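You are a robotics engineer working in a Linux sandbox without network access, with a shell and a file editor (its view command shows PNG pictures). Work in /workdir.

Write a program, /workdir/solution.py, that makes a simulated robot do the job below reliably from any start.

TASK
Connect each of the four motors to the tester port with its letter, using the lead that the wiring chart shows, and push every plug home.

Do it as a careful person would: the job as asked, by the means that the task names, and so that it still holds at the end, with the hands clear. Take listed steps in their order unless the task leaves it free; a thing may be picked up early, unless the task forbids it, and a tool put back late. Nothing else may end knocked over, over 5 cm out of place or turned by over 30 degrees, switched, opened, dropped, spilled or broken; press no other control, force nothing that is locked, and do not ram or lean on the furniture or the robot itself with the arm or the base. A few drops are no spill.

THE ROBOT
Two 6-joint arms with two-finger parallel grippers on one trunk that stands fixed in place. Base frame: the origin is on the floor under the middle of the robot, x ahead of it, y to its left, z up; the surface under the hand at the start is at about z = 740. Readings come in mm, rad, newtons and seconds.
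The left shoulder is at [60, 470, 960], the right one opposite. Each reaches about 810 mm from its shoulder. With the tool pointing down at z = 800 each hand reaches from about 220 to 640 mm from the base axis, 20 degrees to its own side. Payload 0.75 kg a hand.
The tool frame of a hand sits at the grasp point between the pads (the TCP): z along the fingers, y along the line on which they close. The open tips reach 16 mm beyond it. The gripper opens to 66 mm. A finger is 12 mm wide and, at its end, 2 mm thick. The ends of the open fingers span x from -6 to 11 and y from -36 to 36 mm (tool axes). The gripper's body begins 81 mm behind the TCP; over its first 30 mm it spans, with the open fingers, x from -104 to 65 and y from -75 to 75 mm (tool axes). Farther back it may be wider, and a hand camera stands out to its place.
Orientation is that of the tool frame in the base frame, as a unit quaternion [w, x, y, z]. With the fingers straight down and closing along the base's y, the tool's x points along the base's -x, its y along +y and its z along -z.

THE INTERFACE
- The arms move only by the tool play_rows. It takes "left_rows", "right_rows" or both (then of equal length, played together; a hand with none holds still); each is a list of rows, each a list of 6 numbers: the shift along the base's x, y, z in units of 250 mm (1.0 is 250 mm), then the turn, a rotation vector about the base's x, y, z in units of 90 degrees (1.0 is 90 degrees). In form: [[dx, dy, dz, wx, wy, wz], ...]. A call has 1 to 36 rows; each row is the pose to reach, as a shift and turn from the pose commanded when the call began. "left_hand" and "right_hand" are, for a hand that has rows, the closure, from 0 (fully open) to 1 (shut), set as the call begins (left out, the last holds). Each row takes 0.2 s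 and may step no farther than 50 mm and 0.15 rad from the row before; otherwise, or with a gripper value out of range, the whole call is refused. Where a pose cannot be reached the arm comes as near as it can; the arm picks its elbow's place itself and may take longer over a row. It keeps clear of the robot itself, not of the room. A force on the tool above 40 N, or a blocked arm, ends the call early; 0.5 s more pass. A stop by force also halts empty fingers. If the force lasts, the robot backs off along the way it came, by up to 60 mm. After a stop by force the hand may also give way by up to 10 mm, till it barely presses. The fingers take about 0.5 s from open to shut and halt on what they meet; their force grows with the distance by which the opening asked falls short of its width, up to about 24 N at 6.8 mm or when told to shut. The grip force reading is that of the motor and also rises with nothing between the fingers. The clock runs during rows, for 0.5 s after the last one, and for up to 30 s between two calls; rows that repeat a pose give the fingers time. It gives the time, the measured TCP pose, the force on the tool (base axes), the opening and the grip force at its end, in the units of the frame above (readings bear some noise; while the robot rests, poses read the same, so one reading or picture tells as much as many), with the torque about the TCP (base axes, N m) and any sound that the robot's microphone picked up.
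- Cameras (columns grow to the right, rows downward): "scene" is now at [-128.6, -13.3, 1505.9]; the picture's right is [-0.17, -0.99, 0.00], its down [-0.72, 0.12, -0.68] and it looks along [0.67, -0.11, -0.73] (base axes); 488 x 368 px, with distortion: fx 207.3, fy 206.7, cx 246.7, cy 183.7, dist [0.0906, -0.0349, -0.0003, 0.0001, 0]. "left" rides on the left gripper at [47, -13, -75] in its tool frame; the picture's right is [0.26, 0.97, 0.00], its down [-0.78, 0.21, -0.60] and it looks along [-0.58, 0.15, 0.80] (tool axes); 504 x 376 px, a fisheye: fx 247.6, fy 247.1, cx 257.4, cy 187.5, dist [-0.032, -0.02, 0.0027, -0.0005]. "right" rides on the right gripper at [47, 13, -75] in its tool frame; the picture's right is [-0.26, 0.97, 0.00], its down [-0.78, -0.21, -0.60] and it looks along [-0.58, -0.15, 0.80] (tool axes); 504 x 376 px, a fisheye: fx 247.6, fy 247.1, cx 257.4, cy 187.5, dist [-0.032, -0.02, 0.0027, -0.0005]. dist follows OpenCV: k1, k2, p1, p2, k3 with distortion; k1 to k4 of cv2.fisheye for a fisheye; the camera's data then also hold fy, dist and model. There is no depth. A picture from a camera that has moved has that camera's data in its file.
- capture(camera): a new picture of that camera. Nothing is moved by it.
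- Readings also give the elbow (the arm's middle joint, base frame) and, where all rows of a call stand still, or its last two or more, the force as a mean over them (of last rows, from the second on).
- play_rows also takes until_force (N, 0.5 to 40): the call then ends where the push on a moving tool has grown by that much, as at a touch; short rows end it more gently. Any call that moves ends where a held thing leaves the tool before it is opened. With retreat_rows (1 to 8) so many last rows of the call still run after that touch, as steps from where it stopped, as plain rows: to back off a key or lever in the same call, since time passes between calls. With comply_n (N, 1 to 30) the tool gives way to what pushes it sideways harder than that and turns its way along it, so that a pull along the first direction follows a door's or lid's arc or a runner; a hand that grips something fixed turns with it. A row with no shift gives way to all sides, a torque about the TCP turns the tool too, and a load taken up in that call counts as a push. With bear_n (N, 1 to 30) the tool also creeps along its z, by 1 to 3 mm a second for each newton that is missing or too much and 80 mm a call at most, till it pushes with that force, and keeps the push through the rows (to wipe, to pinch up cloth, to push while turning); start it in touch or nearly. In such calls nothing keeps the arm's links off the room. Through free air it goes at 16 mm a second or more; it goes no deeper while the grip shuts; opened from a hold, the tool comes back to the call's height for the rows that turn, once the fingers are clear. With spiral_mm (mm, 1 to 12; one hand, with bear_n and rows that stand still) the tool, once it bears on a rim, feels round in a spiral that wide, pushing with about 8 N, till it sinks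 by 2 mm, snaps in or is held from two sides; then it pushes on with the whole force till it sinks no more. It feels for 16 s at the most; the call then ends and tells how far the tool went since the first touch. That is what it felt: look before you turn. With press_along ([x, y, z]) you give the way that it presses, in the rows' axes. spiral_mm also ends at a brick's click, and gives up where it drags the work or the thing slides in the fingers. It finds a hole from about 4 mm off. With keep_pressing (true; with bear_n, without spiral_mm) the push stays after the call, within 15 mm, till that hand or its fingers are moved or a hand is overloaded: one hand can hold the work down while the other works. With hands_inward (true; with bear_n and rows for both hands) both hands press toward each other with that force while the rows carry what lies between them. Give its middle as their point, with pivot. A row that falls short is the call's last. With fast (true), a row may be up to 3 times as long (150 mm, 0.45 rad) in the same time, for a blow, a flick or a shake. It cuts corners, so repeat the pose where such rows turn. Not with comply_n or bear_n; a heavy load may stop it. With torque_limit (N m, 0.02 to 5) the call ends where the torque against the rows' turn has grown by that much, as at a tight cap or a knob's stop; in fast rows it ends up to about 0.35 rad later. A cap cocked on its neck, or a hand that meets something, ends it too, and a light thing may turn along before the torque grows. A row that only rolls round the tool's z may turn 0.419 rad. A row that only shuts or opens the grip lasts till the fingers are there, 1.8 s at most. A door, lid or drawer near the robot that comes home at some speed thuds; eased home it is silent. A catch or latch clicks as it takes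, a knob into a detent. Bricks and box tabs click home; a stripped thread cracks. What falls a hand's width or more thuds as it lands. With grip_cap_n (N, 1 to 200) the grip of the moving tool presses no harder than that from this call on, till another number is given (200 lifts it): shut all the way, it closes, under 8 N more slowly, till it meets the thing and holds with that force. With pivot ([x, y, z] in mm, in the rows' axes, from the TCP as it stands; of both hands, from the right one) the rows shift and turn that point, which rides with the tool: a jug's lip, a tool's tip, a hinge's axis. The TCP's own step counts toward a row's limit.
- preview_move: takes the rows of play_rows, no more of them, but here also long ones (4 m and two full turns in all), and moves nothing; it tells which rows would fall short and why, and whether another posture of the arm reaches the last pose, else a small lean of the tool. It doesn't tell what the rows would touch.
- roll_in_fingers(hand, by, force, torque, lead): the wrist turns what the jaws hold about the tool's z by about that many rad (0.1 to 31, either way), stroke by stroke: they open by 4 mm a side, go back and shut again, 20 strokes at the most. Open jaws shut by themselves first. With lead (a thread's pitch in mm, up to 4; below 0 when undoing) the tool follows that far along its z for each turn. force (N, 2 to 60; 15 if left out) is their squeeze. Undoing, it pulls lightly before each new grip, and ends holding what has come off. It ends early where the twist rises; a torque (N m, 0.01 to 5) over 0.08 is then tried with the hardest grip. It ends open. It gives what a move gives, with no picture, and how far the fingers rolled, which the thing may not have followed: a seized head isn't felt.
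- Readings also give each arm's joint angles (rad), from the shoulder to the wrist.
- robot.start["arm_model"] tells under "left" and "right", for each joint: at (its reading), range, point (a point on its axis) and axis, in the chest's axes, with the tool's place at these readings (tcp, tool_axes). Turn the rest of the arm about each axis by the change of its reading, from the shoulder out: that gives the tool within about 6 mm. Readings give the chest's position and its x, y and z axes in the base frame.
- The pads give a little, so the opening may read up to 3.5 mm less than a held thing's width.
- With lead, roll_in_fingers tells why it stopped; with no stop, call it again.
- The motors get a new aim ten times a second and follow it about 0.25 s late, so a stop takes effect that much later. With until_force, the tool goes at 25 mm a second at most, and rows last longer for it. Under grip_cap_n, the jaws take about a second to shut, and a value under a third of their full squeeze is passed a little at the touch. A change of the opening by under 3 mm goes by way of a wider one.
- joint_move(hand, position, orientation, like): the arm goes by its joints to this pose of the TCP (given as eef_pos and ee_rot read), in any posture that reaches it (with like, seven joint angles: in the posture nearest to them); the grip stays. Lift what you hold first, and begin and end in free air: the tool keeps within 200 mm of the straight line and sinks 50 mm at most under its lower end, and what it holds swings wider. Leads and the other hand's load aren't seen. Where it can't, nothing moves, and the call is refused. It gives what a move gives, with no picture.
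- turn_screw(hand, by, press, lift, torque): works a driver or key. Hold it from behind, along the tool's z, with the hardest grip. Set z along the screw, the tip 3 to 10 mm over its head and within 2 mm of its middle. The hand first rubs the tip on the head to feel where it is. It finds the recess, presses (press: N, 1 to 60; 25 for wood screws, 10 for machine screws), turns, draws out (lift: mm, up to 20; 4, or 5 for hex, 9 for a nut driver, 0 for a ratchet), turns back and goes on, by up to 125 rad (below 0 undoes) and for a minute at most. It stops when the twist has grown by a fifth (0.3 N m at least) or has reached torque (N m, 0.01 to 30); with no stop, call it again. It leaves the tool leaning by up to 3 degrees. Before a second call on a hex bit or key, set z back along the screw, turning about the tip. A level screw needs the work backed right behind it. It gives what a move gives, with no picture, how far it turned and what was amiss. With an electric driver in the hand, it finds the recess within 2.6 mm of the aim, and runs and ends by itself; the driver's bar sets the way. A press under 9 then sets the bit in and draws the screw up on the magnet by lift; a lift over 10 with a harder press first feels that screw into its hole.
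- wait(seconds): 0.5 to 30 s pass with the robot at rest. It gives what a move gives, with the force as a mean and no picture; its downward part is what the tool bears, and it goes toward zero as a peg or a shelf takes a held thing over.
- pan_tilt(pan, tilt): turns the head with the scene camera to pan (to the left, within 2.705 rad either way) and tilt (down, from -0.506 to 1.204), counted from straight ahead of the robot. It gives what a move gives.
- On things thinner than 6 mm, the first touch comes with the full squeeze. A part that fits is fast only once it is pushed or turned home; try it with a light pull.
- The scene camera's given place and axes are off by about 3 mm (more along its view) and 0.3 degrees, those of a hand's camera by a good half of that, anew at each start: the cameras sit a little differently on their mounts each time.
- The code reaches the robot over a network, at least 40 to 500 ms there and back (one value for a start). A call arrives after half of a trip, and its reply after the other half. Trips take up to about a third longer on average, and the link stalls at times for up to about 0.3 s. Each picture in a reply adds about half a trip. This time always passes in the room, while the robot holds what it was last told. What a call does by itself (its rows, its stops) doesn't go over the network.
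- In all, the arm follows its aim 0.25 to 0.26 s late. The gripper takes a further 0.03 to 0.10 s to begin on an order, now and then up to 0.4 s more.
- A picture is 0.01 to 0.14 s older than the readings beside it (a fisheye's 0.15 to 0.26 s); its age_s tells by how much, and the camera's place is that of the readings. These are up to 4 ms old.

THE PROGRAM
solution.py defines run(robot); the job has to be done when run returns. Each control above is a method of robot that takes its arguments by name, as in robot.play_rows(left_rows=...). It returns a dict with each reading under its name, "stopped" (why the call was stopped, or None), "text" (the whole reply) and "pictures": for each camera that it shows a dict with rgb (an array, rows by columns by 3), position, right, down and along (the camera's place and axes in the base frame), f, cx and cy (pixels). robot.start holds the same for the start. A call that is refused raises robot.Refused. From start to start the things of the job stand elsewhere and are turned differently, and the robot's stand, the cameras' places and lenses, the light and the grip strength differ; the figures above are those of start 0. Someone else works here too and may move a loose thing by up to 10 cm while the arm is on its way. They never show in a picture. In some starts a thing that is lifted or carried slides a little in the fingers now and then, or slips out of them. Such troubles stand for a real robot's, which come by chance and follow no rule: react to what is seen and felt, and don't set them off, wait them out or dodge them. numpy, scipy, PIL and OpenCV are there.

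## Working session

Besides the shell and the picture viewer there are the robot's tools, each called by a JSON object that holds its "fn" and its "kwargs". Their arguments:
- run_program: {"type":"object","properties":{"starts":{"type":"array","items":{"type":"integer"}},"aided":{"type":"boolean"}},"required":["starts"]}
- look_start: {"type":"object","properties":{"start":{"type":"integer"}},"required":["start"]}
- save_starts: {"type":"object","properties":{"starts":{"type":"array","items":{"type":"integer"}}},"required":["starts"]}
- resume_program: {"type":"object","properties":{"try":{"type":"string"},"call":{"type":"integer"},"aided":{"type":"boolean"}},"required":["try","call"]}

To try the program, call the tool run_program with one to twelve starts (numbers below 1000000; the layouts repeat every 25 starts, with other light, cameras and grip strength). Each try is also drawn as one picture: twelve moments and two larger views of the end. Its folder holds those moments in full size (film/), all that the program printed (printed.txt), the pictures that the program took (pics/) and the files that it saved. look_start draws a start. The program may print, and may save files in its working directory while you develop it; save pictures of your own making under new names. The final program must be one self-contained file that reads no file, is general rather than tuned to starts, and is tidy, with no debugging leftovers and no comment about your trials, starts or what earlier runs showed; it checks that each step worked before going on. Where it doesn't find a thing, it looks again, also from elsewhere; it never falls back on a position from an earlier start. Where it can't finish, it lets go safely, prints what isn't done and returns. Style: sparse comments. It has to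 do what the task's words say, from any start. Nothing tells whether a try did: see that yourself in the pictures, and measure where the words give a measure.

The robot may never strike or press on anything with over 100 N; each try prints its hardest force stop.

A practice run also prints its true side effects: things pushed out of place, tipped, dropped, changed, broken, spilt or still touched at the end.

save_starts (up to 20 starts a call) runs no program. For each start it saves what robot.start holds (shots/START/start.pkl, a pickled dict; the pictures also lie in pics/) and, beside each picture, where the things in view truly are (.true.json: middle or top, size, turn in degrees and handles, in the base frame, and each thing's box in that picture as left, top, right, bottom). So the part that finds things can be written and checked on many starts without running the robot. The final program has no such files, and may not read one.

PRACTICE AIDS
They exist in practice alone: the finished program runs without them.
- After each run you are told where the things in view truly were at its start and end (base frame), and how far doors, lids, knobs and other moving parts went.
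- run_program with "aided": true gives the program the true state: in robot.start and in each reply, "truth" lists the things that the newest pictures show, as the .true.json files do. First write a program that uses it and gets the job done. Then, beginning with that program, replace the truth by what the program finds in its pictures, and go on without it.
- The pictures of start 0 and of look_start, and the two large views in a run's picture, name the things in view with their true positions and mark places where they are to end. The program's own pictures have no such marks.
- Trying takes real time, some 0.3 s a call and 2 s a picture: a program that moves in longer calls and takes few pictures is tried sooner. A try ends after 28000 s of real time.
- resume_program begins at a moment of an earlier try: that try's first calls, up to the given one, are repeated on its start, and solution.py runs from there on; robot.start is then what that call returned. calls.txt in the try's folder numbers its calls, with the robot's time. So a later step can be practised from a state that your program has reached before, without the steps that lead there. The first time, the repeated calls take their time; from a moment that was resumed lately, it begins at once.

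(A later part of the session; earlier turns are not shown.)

View /tmp/c.png

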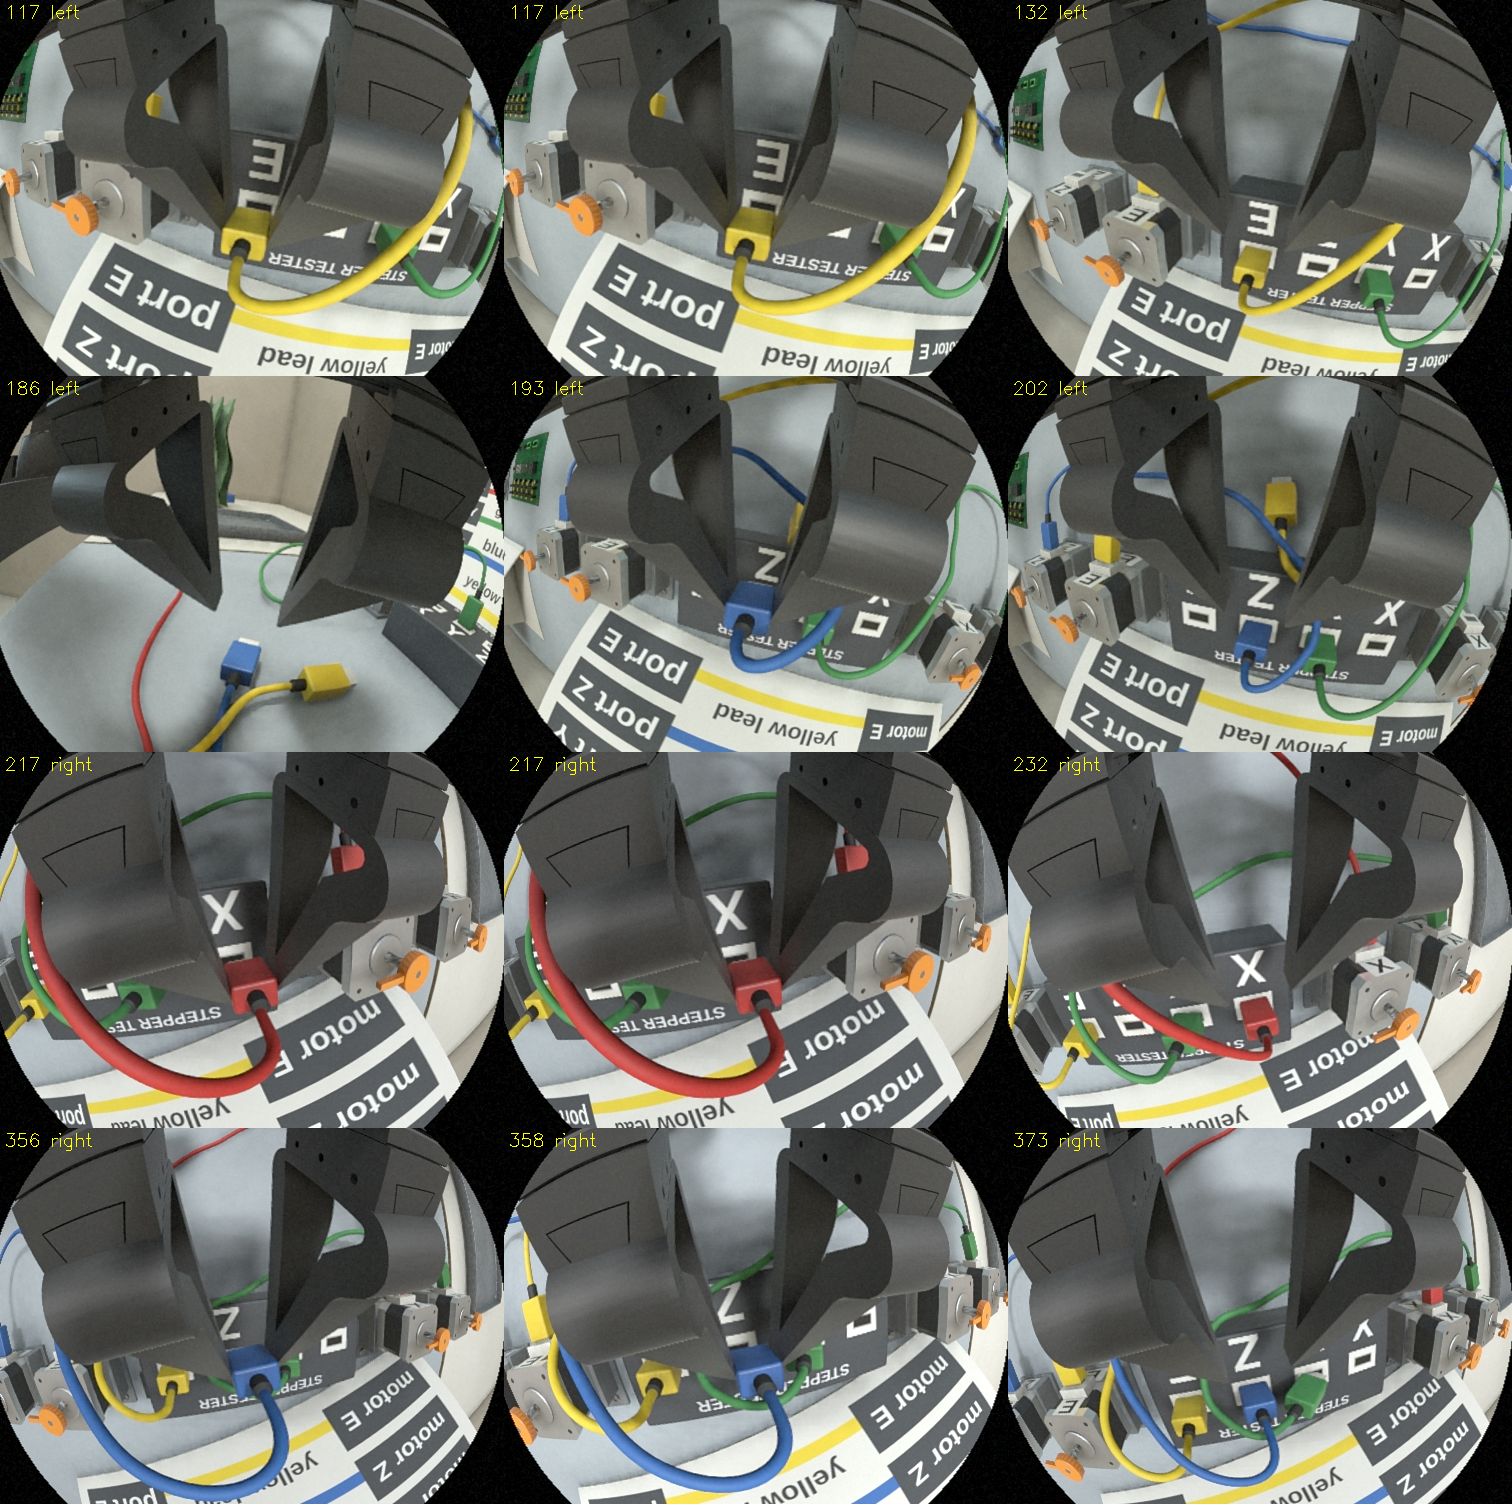

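```bash
cd /workdir; wc -l src/*; cat src/z_job.py
```

```text
  100 src/a_geom.py
  145 src/b_view.py
  218 src/c_rig.py
  151 src/d_plug.py
  282 src/e_arm.py
  132 src/f_room.py
  240 src/g_plan.py
  247 src/z_job.py
 1515 total
ARCHES = [30 * Z, 70 * Z, 50 * Z - 60 * X, 110 * Z - 40 * X, 80 * Z - 130 * X, 0 * Z]
# Pushing makes the hand give way inward and downward, so it aims a little off the mouth.
AIM = {'motor': (0.3, 0.8), 'port': (0.9, 0.0)}


class Job:
    def __init__(self, robot):
        self.robot = robot
        self.arms = [Arm(robot, 'left'), Arm(robot, 'right')]
        self.rig = self.room = self.planner = None
        self.held = self.bench = None

    def do(self):
        self.locate_rig()
        for arm in self.arms:
            self.calibrate(arm)
        if len(self.rig.letters) < len(SITES):
            raise Mishap('the letters on the motors and ports could not be read')
        self.planner = Planner(self.arms, self.room, self.read_wiring())
        idle = 0
        for _ in range(30):
            if len(self.room.seated) == len(SITES):
                return
            bench = self.survey(idle)
            step = next((step for step in self.planner.steps(bench) if self.permitted(step)), None)
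            idle = 0 if step else idle + 1
            if step:
                self.attempt(step)
            elif idle > 4:
                raise Mishap('no remaining plug can be found or reached')

    def name(self, site):
        return f'{site.kind} {self.rig.letters[site]}'

    def route(self, arm, goal):
        load = self.held[1] if self.held else None

        def clearance(tool):
            return self.room.clearance(tool, arm.opening, load) if self.room else 99
        wanted, options = min(25, clearance(arm.pose) - 1, clearance(goal) - 1), []
        for arch in ARCHES:
            path = arm.sweep(arm.q, goal, arch)
            if min(map(arm.chain.margin, path)) > min(0.03, arm.chain.margin(arm.q)):
                options.append((min(clearance(arm.tool_at(q)) for q in path), path))
                if options[-1][0] >= wanted:
                    break
        room, path = max(options, key=lambda option: option[0], default=(0, None))
        return path if path and room >= min(6, wanted) else None

    def travel(self, arm, goal, opening=None):
        path = self.route(arm, goal)
        if path is None:
            raise Mishap(f'there is no clear way for the {arm.side} hand')
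        arm.follow(path, 22 if self.held else 36, opening)

    def park(self, arm, variant=0):
        """Lifts a hand to where it is out of the way and overlooks its half of the mat."""
        lane = self.bench.lane(self.planner.queue(self.bench)[0]) if self.bench and len(self.room.seated) < 8 else 400
        x, y, z, yaw = [(np.clip(lane, 330, 395), 240, 990, 95), (330, 280, 1030, 95), (420, 210, 990, 110)][variant % 3]
        middle = self.rig.pose.p[1] if self.rig else 0
        goal = pointing((x, arm.sign * y + 0.7 * middle, z), -arm.sign * yaw, -15)
        if norm(arm.pose.p - goal.p) > 15:
            self.travel(arm, goal, OPEN)

    def locate_rig(self):
        for arm in self.arms:
            self.park(arm)
        for variant, pan in enumerate((0, 0.25, -0.25)):
            for arm in self.arms:
                self.park(arm, variant)
            self.robot.pan_tilt(pan=pan, tilt=0.85)
            view = View(self.robot.capture(camera='scene')['pictures']['scene'])
            view.balance(lattice((250, -250, TABLE), (450, 250, TABLE), 10))
            if pose := find_rig(view):
                self.rig = Rig(pose)
                self.room = Room(self.rig)
                return
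        raise Mishap('the motors and the tester were not found')

    def calibrate(self, arm):
        """Shows the rig to a hand's camera from several sides, and reads the letters meanwhile."""
        fixes = 0
        for x, y, z, yaw, pitch in [(-100, 70, 120, 0, 25), (-120, 175, 90, 0, 35), (-110, 20, 115, -10, 25),
                                    (-130, 130, 130, -20, 25), (-120, 210, 100, -20, 30), (-90, 110, 110, 10, 20)]:
            goal = self.rig.pose @ pointing((x, arm.sign * y, z), arm.sign * yaw, pitch)
            if leeway(arm, goal) < 0.1:
                continue
            self.travel(arm, goal, OPEN)
            view = arm.look(self.rig)
            if arm.fix(view, self.rig, rough=fixes < 2):
                fixes += 1
                if self.rig.read(view):
                    arm.fix(view, self.rig)
            unread = arm is self.arms[-1] and len(self.rig.letters) < len(SITES)
            if fixes >= 3 and not unread:
                break
        self.park(arm)
        if fixes < 2:
            raise Mishap(f'the {arm.side} camera does not recognise the rig')

    def read_wiring(self):
        arm, evidence = self.arms[0], {colour: np.zeros(4) for colour in LEADS}
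        for x, y, z, yaw in [(-190, 140, 260, -22), (-160, 140, 270, -36), (-160, 160, 250, -10), (-220, 200, 300, -30)]:
            self.travel(arm, self.rig.pose @ pointing((x, y, z), yaw, 15), OPEN)
            for colour, scores in read_chart(arm.look(self.rig), self.rig).items():
                evidence[colour] = max(evidence[colour], scores, key=distinctness)
            if letters := assign(list(evidence.values())):
                print('chart:', ', '.join(f'{colour} lead for {letter}' for colour, letter in zip(LEADS, letters)))
                return dict(zip(LEADS, letters))
        raise Mishap('the wiring chart could not be read')

    def see(self, arm):
        view = arm.look(self.rig)
        if self.held:
            plug = arm.pose @ self.held[1].inv()
            view.hide([plug(BODY), plug(NOSE), plug(BOOT)], 5)
        arm.fix(view, self.rig)
        return view

    def survey(self, variant):
        for arm in self.arms:
            self.park(arm, variant)
        self.bench = Bench(self.room, [self.see(arm) for arm in self.arms])
        return self.bench

    def permitted(self, step):
        """Whether the robot's own body leaves the hand room to take the plug."""
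        arm, tool = step.grasp.arm, step.place @ hold(*step.grasp[1:])
        path = self.route(arm, hover(tool))
        return bool(path) and arm.would_reach(path + [arm.joints_for(tool.shifted(-6 * X))])

    def attempt(self, step):
        arm = step.grasp.arm
        self.planner.history.append(step)
        try:
            self.take(step)
            if not step.site:
                return self.lay_down(arm, step.spot)
            if step.spot:
                arm.move(step.spot @ self.held[1], pace=15)
            self.insert(arm, step.site)
        except Mishap as mishap:
            print(f'{step.colour} lead: {mishap}')
            self.planner.setbacks.append(step)
            self.recover(arm)

    def take(self, step):
        grasp, place = step.grasp, step.place
        arm, grip = grasp.arm, hold(*grasp[1:])
        self.travel(arm, hover(place @ grip), AJAR)
        for _ in range(3):
            view = self.see(arm)
            arm.tips_found = arm.tips_found or arm.find_tips(view)
            expected, place = place, (locate_cable if step.by_cable else locate_plug)(view, step.colour, place)
            if place is None:
                raise Mishap('it is no longer where it was seen')
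            if not self.planner.can_take(grasp, place, 0.02, 1):
                raise Mishap('it cannot be taken as it lies')
            if norm(place.p - expected.p) < 12 and abs(wrapped(heading(place) - heading(expected))) < 20 * DEG:
                break
            arm.move(hover(place @ grip))
        low, high = CABLE_WIDTH if step.by_cable else np.add(PLUG_WIDTH, (0, abs(grasp.lean) / 7))
        crowded = not step.by_cable and crowding(view, step.colour, place) > 15
        for rise in (3, 5) if crowded else (0, 3.5):
            arm.approach((place @ grip).shifted(rise * Z), 14 * Z, 1.5)
            arm.stay(opening=SHUT)
            width = arm.opening
            if width < high or step.by_cable:
                break
            self.let_go(arm)
        if not low < width < high:
            raise Mishap(f'the fingers closed to {width} mm')
        self.held = step.colour, hold(grasp.tilt, 0, grasp.lean / 2) if step.site else grip
        arm.move(arm.pose.shifted(LIFT * Z), pace=12)

    def lay_down(self, arm, spot):
        tool = spot @ self.held[1]
        self.travel(arm, tool.shifted(LIFT * Z))
        arm.move(tool.shifted(0.5 * Z), pace=8)
        self.let_go(arm)
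        arm.move(arm.pose.shifted(45 * Z), pace=15)

    def let_go(self, arm):
        arm.stay(opening=AJAR)
        self.held = None

    def study_grip(self, arm, site):
        """Measures how the plug sits in the fingers, and where the hand is."""
        colour, grip = self.held
        view = self.see(arm)
        pose, length = fit_plug(view, colour, arm.pose @ grip.inv(), (3, 2, 3, 4, 6, 3))
        if length < 40:
            raise Mishap('the plug does not sit in the fingers as it should')
        self.held = colour, pose.inv() @ arm.pose
        if not self.planner.can_insert(arm, site, self.held[1], 0.02):
            raise Mishap('the plug has shifted too far in the fingers')
        return self.held[1]

    def insert(self, arm, site):
        colour, grip = self.held
        sideways, upward = AIM[site.kind]
        mouth = self.rig.mouth(site) @ Pose((0, arm.sign * sideways, upward))
        axis = mouth.R[:, 0]
        self.travel(arm, standoff(mouth, grip))
        for spiral in (4, 6, 4, 7):
            grip = self.study_grip(arm, site)
            arm.move(mouth @ TOUCHING @ Pose(-8 * X) @ grip, pace=12)
            grip = self.study_grip(arm, site)
            arm.approach(mouth @ TOUCHING @ Pose(-2.5 * X) @ grip, -9 * axis, 0.45)
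            arm.stay(bear_n=15, spiral_mm=spiral, press_along=axis.tolist())
            if 'snap' in arm.reply.get('heard', ''):
                self.room.seated[site] = colour
                self.let_go(arm)
                arm.move(arm.pose @ Pose(-45 * Z), pace=12)
                self.see(arm)
                print(f'{colour} lead: home in {self.name(site)}')
                return
            arm.move(arm.pose.shifted(-15 * axis), standoff(mouth, grip), pace=10)
        raise Mishap(f'the plug did not go into {self.name(site)}')

    def recover(self, arm):
        """Lays down what the hand still holds, and lifts it clear."""
        for _ in range(3):
            try:
                if self.held and arm.opening > 0.8:
                    here = arm.pose @ self.held[1].inv()
                    place = np.minimum(here.p, self.rig.pose.p[0] - 130 + 1e4 * (Y + Z))
                    spots = [lying(place + arm.sign * y * Y, h * DEG) for y in (0, 60) for h in (0, -45, 45, -90, 90)]
                    self.lay_down(arm, max(spots, key=lambda spot: min(leeway(arm, spot @ self.held[1]), 0.2)))
                else:
                    self.let_go(arm)
                    arm.move((arm.pose @ Pose(-20 * Z)).shifted(20 * Z), pace=12)
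                return self.park(arm)
            except Mishap as mishap:
                print(f'while backing out: {mishap}')


def run(robot):
    job = Job(robot)
    try:
        job.do()
    except Mishap as mishap:
        print(f'stopping: {mishap}')
    for arm in job.arms:
        with suppress(Mishap):
            job.park(arm)
```

```bash
cd /workdir; cat src/g_plan.py
```

```text
OPEN, AJAR, SHUT = 66, 26, 0
PLUG_WIDTH, CABLE_WIDTH = (14.0, 17.4), (0.5, 6.5)
TILTS = {'motor': (35, 28, 41, 20, 14), 'port': (36, 41)}
TRAIL, LIFT = 340, 45
Grasp = namedtuple('Grasp', 'arm tilt twist lean')
Step = namedtuple('Step', 'colour place grasp site spot by_cable', defaults=(None, None, False))


def hover(tool):
    return (tool @ Pose(-20 * Z)).shifted(25 * Z)


def standoff(mouth, grip):
    return mouth @ TOUCHING @ Pose(-18 * X) @ grip @ Pose(-30 * Z)


def bearing(direction):
    return np.arctan2(direction[1], direction[0])


def heading(pose):
    return bearing(pose.R[:, 0])


def wrapped(angle):
    return (angle + np.pi) % (2 * np.pi) - np.pi


def tail(plug):
    """The point from which a plug's cable is free to bend."""
    return plug(-40 * X)


def trailed(plug, *path):
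    """Where a loose plug gets to while the lead's other plug is carried through these poses."""
    place, angle = plug.p[:2], heading(plug)
    for a, b in zip(path, path[1:]):
        for hand in np.linspace(tail(a), tail(b), 5)[1:, :2]:
            pull = max(norm(place - hand) - TRAIL, 0)
            angle += wrapped(bearing(place - hand) - angle) * (1 - np.exp(-pull / 60))
            place = place - pull * unit(place - hand)
    return lying(place, angle)


def leeway(arm, *poses):
    """The least joint margin at these neighbouring poses of the tool."""
    q = np.array([arm.joints_for(pose) for pose in poses])
    return -1 if np.ptp(q, axis=0).max() > 1.5 else min(map(arm.chain.margin, q))


class Planner:
    """Chooses which plug to take next, with which hand, and where to."""

    def __init__(self, arms, room, wiring):
        self.arms, self.room, self.rig, self.wiring = arms, room, room.rig, wiring
        self.history, self.setbacks = [], []

    def sites(self, colour):
        return [self.rig.site(kind, self.wiring[colour]) for kind in ('motor', 'port')]

    def anchor(self, colour):
        """The plug by which a lead is already tied to the rig, or None."""
        return next((self.rig.mouth(site) @ SEATED for site in self.sites(colour) if site in self.room.seated), None)

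    def can_insert(self, arm, site, grip, least=0.06):
        mouth = self.rig.mouth(site)
        return (leeway(arm, standoff(mouth, grip), mouth @ SEATED @ grip) > least
                and self.room.clearance(mouth @ SEATED @ grip, PLUG_WIDTH[1]) > 0.5)

    def can_take(self, grasp, pose, least=0.07, room=4):
        tool = pose @ hold(*grasp[1:])
        return (leeway(grasp.arm, hover(tool), tool, tool.shifted(LIFT * Z)) > least
                and all(self.room.clearance(t, AJAR) > room for t in (tool, tool.shifted(14 * Z), hover(tool))))

    def inserters(self, site):
        options = [(arm, tilt) for tilt in TILTS[site.kind] for arm in self.arms]
        return [(arm, tilt) for arm, tilt in options if self.can_insert(arm, site, hold(tilt))]

    def tries(self, colour, pose, like=lambda step: True):
        return sum(step.colour == colour and norm(step.place.p - pose.p) < 25 and like(step) for step in self.setbacks)

    def queue(self, bench):
        """The unfinished leads: one that is begun comes first, then those nearest the rig."""
        def merit(colour):
            begun = self.anchor(colour) is not None or any(step.colour == colour for step in self.history)
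            return bench.lane(colour) + 500 * begun - 70 * sum(step.colour == colour for step in self.setbacks)
        return sorted(filter(self.room.unplugged, LEADS), key=merit, reverse=True)

    def steps(self, bench):
        """The steps that could be taken next, the most promising first."""
        for colour in self.queue(bench):
            for options in Prospects(self, bench, colour).rounds():
                yield from (step for _, step in sorted(options, key=lambda option: option[0]))


class Prospects:
    """What can be done with one lead as it lies; costs count roughly in extra moves."""

    def __init__(self, planner, bench, colour):
        self.planner, self.bench, self.colour = planner, bench, colour
        self.rig, self.room = planner.rig, planner.room
        self.anchor, self.plugs = planner.anchor(colour), bench.plugs(colour)
        self.sites = [site for site in planner.sites(colour) if site not in self.room.seated]
        self.inserters = {site: planner.inserters(site) for site in self.sites}
        self.takers = {site: [(arm, hold(tilt)) for arm, tilt in self.inserters[site] if tilt in (20, 36, 41)]
                       for site in self.sites}

    def rounds(self):
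        """Lists of costs and steps; the dearer kinds are only worked out if no cheap step will do."""
        options = []
        for kind, limit in ((self.insertions, 1.5), (self.relocations, 4.5)):
            options += [option for plug in self.plugs for option in self.weigh(plug, kind)]
            yield [option for option in options if option[0] < limit]
            options = [option for option in options if option[0] >= limit]
        yield options + [(5 + cost + self.planner.tries(self.colour, step.place), step) for cost, step in self.tows()]

    def weigh(self, plug, kind):
        place, tries = plug.pose, self.planner.tries
        other, site = None, self.sites[0]
        if not self.anchor:
            other = next((p.pose for p in self.plugs if p is not plug), place @ Pose(-385 * X, rot(np.pi * Z)))
            site = self.sites[int((other.p[1] - place.p[1]) * MOTOR_Y[site.index] > 0)]
        doubt = 10 * max(0.8 - plug.score, 0) + 0.6 * tries(self.colour, place)
        doubt += min(self.bench.clutter(self.colour, place, 16) / 150, 0.6)
        for cost, step in kind(place, site, other):
            alike = tries(self.colour, place, lambda failed: bool(failed.site) == bool(step.site))
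            same = tries(self.colour, place, lambda failed: failed.grasp == step.grasp)
            yield cost + doubt + 0.6 * alike + 0.6 * same, step

    def trouble(self, plug, site):
        """What it would cost to get a plug that lies like this to its socket."""
        reach = max((min(leeway(arm, plug @ Pose(0 * X, rot(Z * turn)) @ grip) for turn in (-0.2, 0.2))
                     for arm, grip in self.takers[site]), default=-1)
        depth = self.rig.pose.inv()(plug.p)[0]
        return (np.interp(reach, (-0.35, 0.05, 0.3), (1.5, 0.9, 0)) + min(self.bench.clutter(self.colour, plug, 24) / 200, 1)
                + np.interp(depth, (-340, -305, -115, -85, -60, -35), (2, 0, 0, 0.4, 1.2, 2.5)))

    def insertions(self, place, site, other):
        grasps = []
        for lean, twist, (arm, tilt) in product((0, 9, -9), (0, 8, -8), self.inserters[site]):
            if self.planner.can_take(grasp := Grasp(arm, tilt, twist, lean), place):
                tool = place @ hold(*grasp[1:])
                grasps.append((abs(lean) / 40 + abs(twist) / 100 + TILTS[site.kind].index(tilt) / 50
                               + 2 * max(0.2 - leeway(arm, tool, hover(tool)), 0), grasp))
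        for cost, grasp in sorted(grasps, key=lambda option: option[0])[:5]:
            extra, via = 0, None
            if other and site.kind == 'port':
                extra = 2.5 + self.trouble(other, self.sites[0])
            elif other:
                extra, via = self.draw(grasp, place, other)
            yield cost + extra, Step(self.colour, place, grasp, site, via)

    def draw(self, grasp, place, other):
        """A detour on the way to the motor that draws the lead's other plug to where it can be taken."""
        motor, port = self.sites
        goal, grip = self.rig.mouth(motor) @ SEATED, hold(grasp.tilt)
        options = [(self.trouble(trailed(other, place, goal), port), None)]
        for length, turn in product(range(30, 300, 20), np.arange(-40, 41, 10) * DEG):
            point = place.p + rot(Z * turn) @ unit(place.p - other.p) * length
            via = lying(point, bearing(point - other.p)).shifted(LIFT * Z)
            if abs(point[1] - self.rig.pose.p[1]) < 360 and 220 < point[0] < self.rig.pose.p[0] - 60:
                cost = self.trouble(trailed(other, place, via, goal), port) + 0.05 + length / 600 + 0.3 * abs(turn)
                options.append((cost, via))
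        for cost, via in sorted(options, key=lambda option: option[0]):
            if not via or (leeway(grasp.arm, place @ grip, via @ grip) > 0.05
                           and self.room.clearance(via @ grip, AJAR, grip) > 10):
                return 0.6 * cost, via

    def places(self):
        return self.rig.pose(lattice((-305, -330, 0), (-95, 330, 0), 30))

    def spots(self, place, site, other):
        """Where a plug would stay put and be easy to take, with the cost, best first."""
        spots = []
        for point in self.places():
            if other:
                end = trailed(other, place, lying(point, bearing(point - other.p)))
                angle, span = bearing(point - end.p), norm((point - end.p)[:2])
                cost = max(min(norm(place.p - other.p), 360) - span, 0) / 100
            else:
                away = (point - tail(self.anchor))[:2]
                angle, span = bearing(away), norm(away) + 50 * abs(self.anchor.R[2, 0])
                angle += 0.5 * wrapped(angle - np.pi) * abs(self.anchor.R[0, 0])
                cost = max(250 - span, 0) / 100 + (span > TRAIL - 45)
            if cost >= 1 or norm(point - place.p) < 30:
                continue
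            cost += norm(point - place.p) / 500
            cost += 0.5 * sum(step.colour == self.colour and not step.site and norm(step.spot.p - point) < 45
                              for step in self.planner.history)
            if other:
                far = self.sites[site == self.sites[0]]
                cost += (0.3 if far.kind == 'port' else 1.3) * self.trouble(end, far)
            weight = 0.3 if other and site.kind == 'port' else 1.3
            for turn in np.array([0, 25, -25, 50, -50]) * DEG:
                spot = lying(point, angle + turn)
                spots.append((cost + 0.8 * turn ** 2 + weight * self.trouble(spot, site), spot))
        return sorted(spots, key=lambda spot: spot[0])

    def moves(self, place, spots, leans):
        """Grasps that can shift something from its place to one of the spots: cost, grasp and spot."""
        can_take, options = self.planner.can_take, []
        for lean, twist, tilt, arm in product(leans, (0, 180), (0, 15, -15, 30, -30), self.planner.arms):
            grasp, grip = Grasp(arm, tilt, twist, lean), hold(tilt, twist, lean)
            if options and abs(lean) > abs(options[0][1].lean):
                break
            if can_take(grasp, place):
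                roll = arm.joints_for(place @ grip)[5]
                fitting = ((cost, spot) for cost, spot in spots[:250] if abs(arm.joints_for(spot @ grip)[5] - roll) < 2.8
                           and can_take(grasp, spot, 0.1))
                for cost, spot in islice(fitting, 1):
                    cost += abs(tilt) / 150 + twist / 900 + abs(lean) / 40 + 3 * max(0.2 - leeway(arm, place @ grip), 0)
                    options.append((cost, grasp, spot))
        return options

    def relocations(self, place, site, other):
        for cost, grasp, spot in self.moves(place, self.spots(place, site, other), (0, 9, -9, 16, -16, 24, -24)):
            yield 1 + cost, Step(self.colour, place, grasp, spot=spot)

    def tows(self):
        """Ways to draw a plug that cannot be taken, or is not seen, into the open by its cable."""
        stretches = self.bench.stretches(self.colour)
        ends = [plug.pose.p for plug in self.plugs]
        if stretches and len(ends) < len(self.sites) and (ends or self.anchor):
            known = ends[0] if ends else self.anchor.p
            ends.append(max((s.p for s in stretches), key=lambda p: norm(p - known)))
        for end in ends:
            site = min(self.sites, key=lambda site: norm(self.rig.mouth(site).p - end))
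            for place in sorted(stretches, key=lambda s: abs(norm(s.p - end) - 50) + 60 * self.planner.tries(self.colour, s))[:4]:
                length, spots = norm(place.p - end), []
                for goal in self.places():
                    tied = self.anchor and norm(goal - tail(self.anchor)) > max(TRAIL - 90 - length, norm(place.p - tail(self.anchor)))
                    if norm(end - goal) > length + 50 and not tied:
                        angle = bearing(end - goal)
                        turn = wrapped(2 * (angle - heading(place))) / 2
                        spots.append((self.trouble(lying(goal + unit(end - goal) * length, angle), site)
                                      + norm(goal - place.p) / 200, lying(goal, heading(place) + turn)))
                for cost, grasp, spot in self.moves(place, sorted(spots, key=lambda spot: spot[0]), (0, 12, -12)):
                    yield cost - self.trouble(lying(end, heading(place)), site), Step(self.colour, place, grasp, None, spot, True)
```

```bash
cd /workdir; cat src/e_arm.py src/f_room.py
```

```text
# Sections through a finger: place along the tool's z, extent in x, extent outward from the pad.
FINGER = np.array([(16, -2, 7, 0, 2), (-29, -14, 19, 3.5, 15), (-44, -23, 20, 6, 27), (-47, -24, 26, 6, 26),
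                   (-54, -26, 26, 7, 26), (-63, -19, 24, 8, 23), (-81, -22, 16, 7, 30)])
TIP = np.array([7.0, 0, 16])
DOWN = np.diag([-1.0, 1, -1])


def fingers(opening):
    """Both fingers as convex pieces, in the tool's axes."""
    sections = [corners((x0, y0, z), (x1, y1, z))[::2] + Y * opening / 2 for z, x0, x1, y0, y1 in FINGER]
    return [np.vstack(pair) * [1, side, 1] for pair in zip(sections, sections[1:]) for side in (-1, 1)]


def pointing(place, yaw=0, pitch=0):
    return Pose(place, rot(Z * yaw * DEG) @ rot(-Y * pitch * DEG) @ DOWN)


class Chain:
    """The kinematics of one arm, with its six moving joints."""
    USED = [0, 1, 3, 4, 5, 6]

    def __init__(self, start, side):
        model = start['arm_model'][side]
        chest = Pose(start['chest position'], np.transpose(start['chest axes']))
        self.home = np.array(model['at'])[self.USED]
        self.limits = np.array(model['range'])[self.USED]
        self.points = chest(np.array(model['point'])[self.USED])
        self.axes = np.array([unit(chest.R @ a) for a in np.array(model['axis'])[self.USED]])
        self.tool = chest @ Pose(model['tcp'], squared_up(np.transpose(model['tool_axes'])))
        self.wrist = self.tool.inv()(self.points[4])

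    def forward(self, q):
        pose = Pose((0, 0, 0))
        for axis, point, turn in zip(self.axes, self.points, q - self.home):
            R = rot(axis * turn)
            pose = pose @ Pose(point - R @ point, R)
        return pose @ self.tool

    def levers(self, q, point):
        """How each joint moves a point of the tool, in mm per rad."""
        here = self.forward(q)(point)
        return np.array([self.forward(q + 1e-4 * d)(point) - here for d in np.eye(6)]) / 1e-4

    def inverse(self, pose):
        a, (shoulder, elbow, wrist) = self.axes, self.points[[1, 2, 4]]
        upper, fore, goal = elbow - shoulder, wrist - elbow, pose(self.wrist) - shoulder
        bend = (goal @ goal - upper @ upper - fore @ fore) / (2 * norm(upper) * norm(fore))
        now = angle_about(a[2], upper, fore)
        d0 = angle_about(a[0], wrist - shoulder, goal)
        d2 = np.sign(now) * np.arccos(np.clip(bend, -1, 1)) - now
        R0, R2 = rot(a[0] * d0), rot(a[2] * d2)
        d1 = angle_about(a[1], upper + R2 @ fore, R0.T @ goal)
        rest = (R0 @ rot(a[1] * d1) @ R2).T @ pose.R @ self.tool.R.T
        now = angle_about(a[4], a[3], a[5])
        d4 = np.sign(now) * np.arccos(np.clip(a[3] @ rest @ a[5], -1, 1)) - now
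        R4 = rot(a[4] * d4)
        d3 = angle_about(a[3], R4 @ a[5], rest @ a[5])
        d5 = angle_about(a[5], a[4], (rot(a[3] * d3) @ R4).T @ rest @ a[4])
        return (self.home + [d0, d1, d2, d3, d4, d5] + np.pi) % (2 * np.pi) - np.pi

    def margin(self, q):
        """The least room left to a joint limit, a straight elbow or a straight wrist (rad)."""
        room = np.minimum(q - self.limits[:, 0], self.limits[:, 1] - q).min()
        return min(room, q[2] - 0.35, q[4] - 0.15)


class Arm:
    # Unknowns that pictures of the rig reveal: joint offsets, base shift, camera shift and turn.
    DOUBT = np.r_[0.015, 0.02, 0.025, 0.05, 0.05, 0.05, 10, 10, 4, [1.6] * 3, [0.004] * 3]
    FRICTION = np.array([0.0024, 0.003, 0.005, 0.0025, 0.004, 0.002])
    WEIGHT = np.array([0, 4.1e-5, 2.7e-5, 7e-5, 5e-5, 0])

    def __init__(self, robot, side):
        self.robot, self.side = robot, side
        self.sign = 1 if side == 'left' else -1
        self.chain = Chain(robot.start, side)
        self.error, self.doubt = np.zeros(15), np.diag(self.DOUBT ** 2)
        self.note(robot.start)
        self.commanded, self.aim, self.fixed_at = None, self.q, self.q
        self.white, self.tips_found = None, False
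        self.mount = self.read.inv() @ View(robot.start['pictures'][side]).read

    def note(self, reply):
        w, x, y, z = reply[self.side + '_ee_rot']
        self.read = Pose(reply[self.side + '_eef_pos'], Rotation.from_quat([x, y, z, w]).as_matrix())
        self.q = self.chain.inverse(self.read)
        self.force = np.array(reply[self.side + '_contact_force'], float)
        self.opening = reply[self.side + '_opening']
        self.reply = reply

    def tool_at(self, q, error=None):
        error = self.error if error is None else error
        return self.chain.forward(q + error[:6]).shifted(error[6:9])

    def camera_at(self, q, error=None):
        error = self.error if error is None else error
        return self.tool_at(q, error) @ self.mount.nudged(error[9:])

    @property
    def pose(self):
        return self.tool_at(self.q)

    def joints_for(self, pose):
        return self.chain.inverse(pose.shifted(-self.error[6:9])) - self.error[:6]

    def look(self, rig):
        view = View(self.robot.capture(camera=self.side)['pictures'][self.side])
        self.read = view.read @ self.mount.inv()
        self.q = self.chain.inverse(self.read)
        view.pose = self.camera_at(self.q)
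        view.hide([self.pose(piece) for piece in fingers(self.opening)])
        if not view.balance(rig.mat) and self.white is not None:
            view.white = self.white
        self.white = view.white
        return view

    def find_tips(self, view):
        """Corrects the camera's place on the hand by where the fingertips appear."""
        eye = self.mount.nudged(self.error[9:])
        shape = cv2.GaussianBlur(1 - np.float32(view.silhouette(fingers(self.opening), pose=eye)), (0, 0), 1.2)
        rim = cv2.GaussianBlur(shape * (1 - shape), (0, 0), 1.5) > 0.01
        tips, seen = [], []
        for tip in (TIP + Y * self.opening / 2, TIP - Y * self.opening / 2):
            uv = view.project(tip, eye)
            low, high = np.int32(uv) - 24, np.int32(uv) + 24
            scores = correlate(np.sqrt(cut(view.grey, low - 14, high + 14)) * 20, cut(shape, low, high),
                               cut(rim, low, high) > 0)
            if best := summit(scores, 0.85):
                tips.append(tip)
                seen.append(uv + best[0])
        if len(tips) < 2:
            return False

        def misses(change):
            return (view.project(tips, self.mount.nudged((self.error + change)[9:])) - seen) / 0.5
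        change, self.doubt = robust_fit(misses, np.zeros(15), self.doubt)
        self.error = self.error + change
        view.pose = self.camera_at(self.q)
        return True

    def fix(self, view, rig, rough=False):
        """Corrects the arm's model, and with it the view's pose, by the rig's marks."""
        travel = np.abs(self.q - self.fixed_at)
        doubt = self.doubt + np.diag(np.r_[0.002 ** 2 + 0.008 ** 2 * np.minimum(travel, 1), np.zeros(9)])
        change, seen = np.zeros(15), []
        for reach, least in ((None, None), (4, 0.8), (2, 0.87)):
            if reach is None:
                seen = rig.search(view, *((45, (-6, -3, 0, 3, 6)) if rough else (12, (0,))))
            else:
                seen = rig.sightings(view, reach, least)
            if len(seen) < (4 if rough else 1):
                view.pose = self.camera_at(self.q)
                return []
            points = np.array([mark.pose.p for mark, _, _ in seen])
            uv, sigma = np.array([s[1] for s in seen]), np.array([[s[2]] for s in seen])

            def misses(change):
                return (view.project(points, self.camera_at(self.q, self.error + change)) - uv) / sigma
            change, left = robust_fit(misses, change, doubt)
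            view.pose = self.camera_at(self.q, self.error + change)
        agreeing = [s[0] for s, miss in zip(seen, misses(change)) if norm(miss) < 4]
        self.error, self.doubt, self.fixed_at = self.error + change, left, self.q
        return agreeing

    def lead(self, q, way=0):
        """How far each joint has to be aimed off its goal, against weight and friction."""
        sag = self.WEIGHT * self.chain.levers(q, (0, 0, -100))[:, 2]
        return sag + way * (self.FRICTION + 0.6 * np.abs(sag))

    def sync(self):
        """Sets the commanded pose, which rows count from, to a known one."""
        self.aim = self.q + self.lead(self.q)
        self.commanded = self.chain.forward(self.aim)
        x, y, z, w = Rotation.from_matrix(self.commanded.R).as_quat()
        with suppress(self.robot.Refused):
            self.note(self.robot.joint_move(hand=self.side, position=self.commanded.p.tolist(),
                                            orientation=[w, x, y, z], like=list(self.reply[self.side + '_joint angles'])))

    def rows(self, aims):
        rows = [np.zeros(6)]
        for q in aims:
            row = self.chain.forward(q).minus(self.commanded)
            if norm(row[3:] - rows[-1][3:]) > np.pi:
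                row[3:] -= 2 * np.pi * unit(row[3:])
            rows.append(row)
        return {self.side + '_rows': (np.array(rows[1:]) / np.repeat([250, np.pi / 2], 3)).tolist()}

    def send(self, rows, opening=None, **options):
        if opening is not None:
            options[self.side + '_hand'] = float(np.clip(1 - opening / 66, 0, 1))
        try:
            self.note(self.robot.play_rows(**rows, **options))
        except self.robot.Refused as refusal:
            self.commanded = None
            raise Mishap(str(refusal)) from refusal
        if self.reply['stopped'] or 'out of reach' in self.reply['text'] or 'bear_n' in options:
            self.commanded = None

    def stay(self, **options):
        self.send({self.side + '_rows': [[0] * 6] * 3}, **options)

    def play(self, aims, opening=None):
        """Plays rows that aim the joints at these angles."""
        self.send(self.rows(aims), opening)
        if self.reply['stopped']:
            raise Mishap(self.reply['stopped'])
        if self.commanded is None:
            self.sync()
        else:
            self.commanded, self.aim = self.chain.forward(aims[-1]), aims[-1]

    def would_reach(self, path):
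        if self.commanded is None:
            self.sync()
        picked = [path[i] for i in np.unique(np.linspace(0, len(path) - 1, 30).astype(int))]
        return 'would fall short' not in self.robot.preview_move(**self.rows(picked))['text']

    def spaced(self, a, b, pace):
        """Joint angles from a to b, close enough together for rows."""
        move = self.chain.forward(b).minus(self.chain.forward(a))
        count = int(max(norm(move[:3]) / pace, norm(move[3:]) / 0.11, np.abs(b - a).max() / 0.16)) + 1
        if count == 1:
            return [b]
        stops = np.linspace(a, b, count + 1)
        return [q for c, d in zip(stops, stops[1:]) for q in self.spaced(c, d, 1.15 * pace if pace < 38 else pace)]

    def follow(self, path, pace=30, opening=None):
        """Goes through joint angles."""
        if self.commanded is None:
            self.sync()
        aims, way, last = [self.aim], np.zeros(6), self.q
        for q in [q for a, b in zip([self.q] + path, path) for q in self.spaced(a, b, pace)]:
            moving = np.abs(q - last) > 0.0007
            way, last = np.where(moving, np.sign(q - last), way), np.where(moving, q, last)
            aims += self.spaced(aims[-1], q + self.lead(q, 0.9 * way), 48)
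        for i in range(1, len(aims), 26):
            self.play(aims[i:i + 26], opening)
        if norm(self.pose.p - self.tool_at(path[-1]).p) > 25:
            self.commanded = None
            raise Mishap(f'the {self.side} hand fell short of its goal')

    def line(self, *goals):
        """Joint angles along straight lines of the tool."""
        path, start = [], self.pose
        for goal in goals:
            move = goal.minus(start)
            count = int(max(norm(move[:3]) / 30, norm(move[3:]) / 0.1)) + 1
            path += [self.joints_for(start.nudged(move * (i + 1) / count)) for i in range(count)]
            start = goal
        return path

    def move(self, *goals, **options):
        self.follow(self.line(*goals), **options)

    def approach(self, goal, run_up, within):
        """Comes to the goal with every joint in motion, and does so again if friction has left the tool off it."""
        q, trim = self.joints_for(goal), np.zeros(6)
        back = self.joints_for(goal.shifted(run_up)) - q
        back = np.sign(back) * np.maximum(np.abs(back), self.FRICTION / within)
        for _ in range(5):
            self.follow([q + trim + back], 12)
            self.follow([q + trim], 4)
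            miss = goal.p - self.pose.p
            if norm(miss - unit(run_up) * (miss @ unit(run_up))) < within:
                break
            trim += 0.8 * (q - self.q)

    def sweep(self, start, goal, arch):
        """Joint angles that turn the wrist evenly while the tool follows an arch to the goal."""
        end, origin = self.joints_for(goal), self.tool_at(start).p
        count = int(max(norm(goal.p - origin) / 40, np.abs(end - start).max() / 0.25)) + 2
        path, bend = [], np.zeros(6)
        for t in np.arange(1, count) / count:
            point = origin + t * (goal.p - origin) + np.sin(np.pi * t) * arch
            for _ in range(4):
                q = start + t * (end - start) + bend
                J = self.chain.levers(q, (0, 0, 0))[:3]
                bend[:3] += np.linalg.solve(J @ J.T + 900 * np.eye(3), J @ (point - self.tool_at(q).p))
            path.append(start + t * (end - start) + bend)
        return path + [end]


HOUSING = np.vstack([lattice((-27, -75, -111), (27, 75, -81), 15), lattice((35, -30, -100), (70, 30, -68), 15),
                     lattice((-104, -30, -150), (-45, 30, -108), 20), lattice((-45, -45, -240), (45, 45, -111), 30)])
FINGER_SKIN = np.array([(x, y, z) for z in [*range(16, -30, -4), *range(-30, -82, -10)]
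                        for x0, x1, *ys in [[np.interp(-z, -FINGER[:, 0], column) for column in FINGER.T[1:]]]
                        for x in np.linspace(x0, x1, 4) for y in ys])


def hold(tilt, twist=0, lean=0):
    """The tool in the axes of a lying plug that it grips by the sides, its fingers tilted toward the nose."""
    R = rot(Z * twist * DEG) @ rot(X * lean * DEG) @ rot(-Y * tilt * DEG) @ DOWN
    height = 4.5 * abs(R[2, 0]) + 6 * abs(R[2, 1]) - 4
    return Pose([4.4 * R[0, 2] - 4.5, 0, height] - R @ [2.5, 0, 16], R)


def stretch(points):
    """Where to pinch a piece of cable that these points outline, or None if they form no thin line."""
    if len(points) < 7:
        return None
    spread, axes = np.linalg.eigh(np.cov(points[:, :2].T))
    if spread[0] > 6 or spread[1] < 45:
        return None
    return lying(points.mean(0), np.arctan2(axes[1, 1], axes[0, 1])) @ Pose((4.5, 0, -2.5))


def locate_cable(view, colour, expected):
    grid = expected(lattice((-20, -14, -1), (11, 14, -1), 1))
    found = stretch(grid[view.sample(view.share(colour), view.project(grid)) > 0.5])
    if found and found.R[:, 0] @ expected.R[:, 0] < 0:
        return found @ Pose(-9 * X, rot(np.pi * Z))
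    return found


def locate_plug(view, colour, expected):
    found = find_plugs(view, colour, expected.p[:2] - 30, expected.p[:2] + 30)
    if not found or found[0][0] < 0.7:
        return None
    pose, length = fit_plug(view, colour, found[0][1], (5, 5, 1.5, 1, 1, 8))
    pose = pose if length > 30 else found[0][1]
    return lying(pose.p, heading(pose)).shifted(Z * np.clip(pose.p[2] - TABLE - 6, -0.5, 3))


def crowding(view, colour, pose):
    """The area, in square mm, of other leads that seem to lie where the fingers will take a plug."""
    zone = view.silhouette([pose(corners((-14, -13, -5), (7, 13, 6)))]) & view.clear
    others = sum(view.share(other)[zone] for other in LEADS if other != colour)
    return (others > 0.4).sum() * (norm(pose.p - view.pose.p) / view.f[0]) ** 2


def gap(points, pose, low, high):
    """How far the nearest of the points is from a box."""
    local = pose.inv()(points)
    return np.linalg.norm(np.maximum(np.maximum(low - local, local - high), 0), axis=1).min()


class Room:
    """What the hands have to keep clear of."""

    def __init__(self, rig):
        self.rig, self.seated = rig, {}
        boxes = [((-38, -100, 0), (36, 100, PORT_Z)), ((62, -400, 0), (300, 400, 300))]
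        for y in MOTOR_Y:
            boxes += [((LABEL_X, y - 25, 0), (23, y + 25, 68)), ((SOCKET_X, y - 11, 30), (0, y + 11, 46)),
                      ((-24, y - 24, 68), (24, y + 24, 94))]
        self.fixed = [(rig.pose, np.array(low), np.array(high)) for low, high in boxes]

    def unplugged(self, colour):
        return 2 - list(self.seated.values()).count(colour)

    def seated_plugs(self):
        return [self.rig.mouth(site) @ SEATED for site in self.seated]

    def clearance(self, tool, opening, load=None):
        """The room left round a hand, and round the plug that it carries by this hold."""
        skin = FINGER_SKIN + Y * opening / 2
        slim = tool(np.vstack([skin, skin * [1, -1, 1]] + ([load.inv()(np.vstack([NOSE, BODY]))] if load else [])))
        bulky = tool(HOUSING)
        boxes = self.fixed + [(plug, BODY_LOW - [6, 0, 0], BODY_HIGH + [6, 0, 0]) for plug in self.seated_plugs()]
        return min(bulky[:, 2].min() - TABLE - 4, *(min(gap(slim, *box), gap(bulky, *box) - 4) for box in boxes))


Plug = namedtuple('Plug', 'colour pose score')


class Bench:
    """The loose plugs and the cables on the mat."""
    LOW, HIGH, PITCH = np.array([170.0, -480]), np.array([540.0, 480]), 3.0

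    def __init__(self, room, views):
        self.room, self.views, self.found, self.cables = room, views, {}, {}
        xs, ys = (np.arange(a, b, self.PITCH) for a, b in zip(self.LOW, self.HIGH))
        grid = np.dstack([*np.meshgrid(xs, ys), np.full((len(ys), len(xs)), TABLE + 3)])
        for view in views:
            view.hide([plug(BODY) for plug in room.seated_plugs()])
        uvs = [view.project(grid) for view in views]
        unseen = [~view.sees(grid) for view in views]
        for colour in LEADS:
            maps = [view.sample(view.share(colour), uv) > 0.3 for view, uv in zip(views, uvs)]
            near = [cv2.dilate(np.uint8(m), np.ones((5, 5))) > 0 for m in maps]
            self.cables[colour] = grid[np.any([m & ~u for m, u in zip(maps, unseen)], 0)
                                       & np.all([n | u for n, u in zip(near, unseen)], 0)]
        self.foreign = {colour: cKDTree(np.vstack([self.cables[other] for other in LEADS if other != colour]))
                        for colour in LEADS}

    def plugs(self, colour):
        if colour not in self.found:
            found = sorted((Plug(colour, pose, score) for view in self.views
                            for score, pose in find_plugs(view, colour, self.LOW, self.HIGH) if score > 0.6),
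                           key=lambda plug: -plug.score)
            distinct = [a for n, a in enumerate(found) if all(norm(a.pose.p - b.pose.p) > 24 for b in found[:n])]
            self.found[colour] = distinct[:self.room.unplugged(colour)]
        return self.found[colour]

    def lane(self, colour):
        """How far ahead of the robot a lead lies."""
        points = self.cables[colour]
        points = points[np.abs(points[:, 1] - self.room.rig.pose.p[1]) < 260]
        return np.median(points[:, 0]) if len(points) else 0

    def clutter(self, colour, pose, radius):
        """The area, in square mm, of other leads within a radius of a plug's middle."""
        return self.foreign[colour].query_ball_point(pose(-4.5 * X), radius, return_length=True) * self.PITCH ** 2

    def stretches(self, colour):
        """Places where a lead's cable lies straight and by itself."""
        points, found = self.cables[colour], []
        for point in points[::3]:
            pose = stretch(points[np.linalg.norm(points - point, axis=1) < 18])
            if pose and all(norm(pose.p - other.p) > 12 for other in found) and not self.clutter(colour, pose, 17):
                found.append(pose)
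        return found
```

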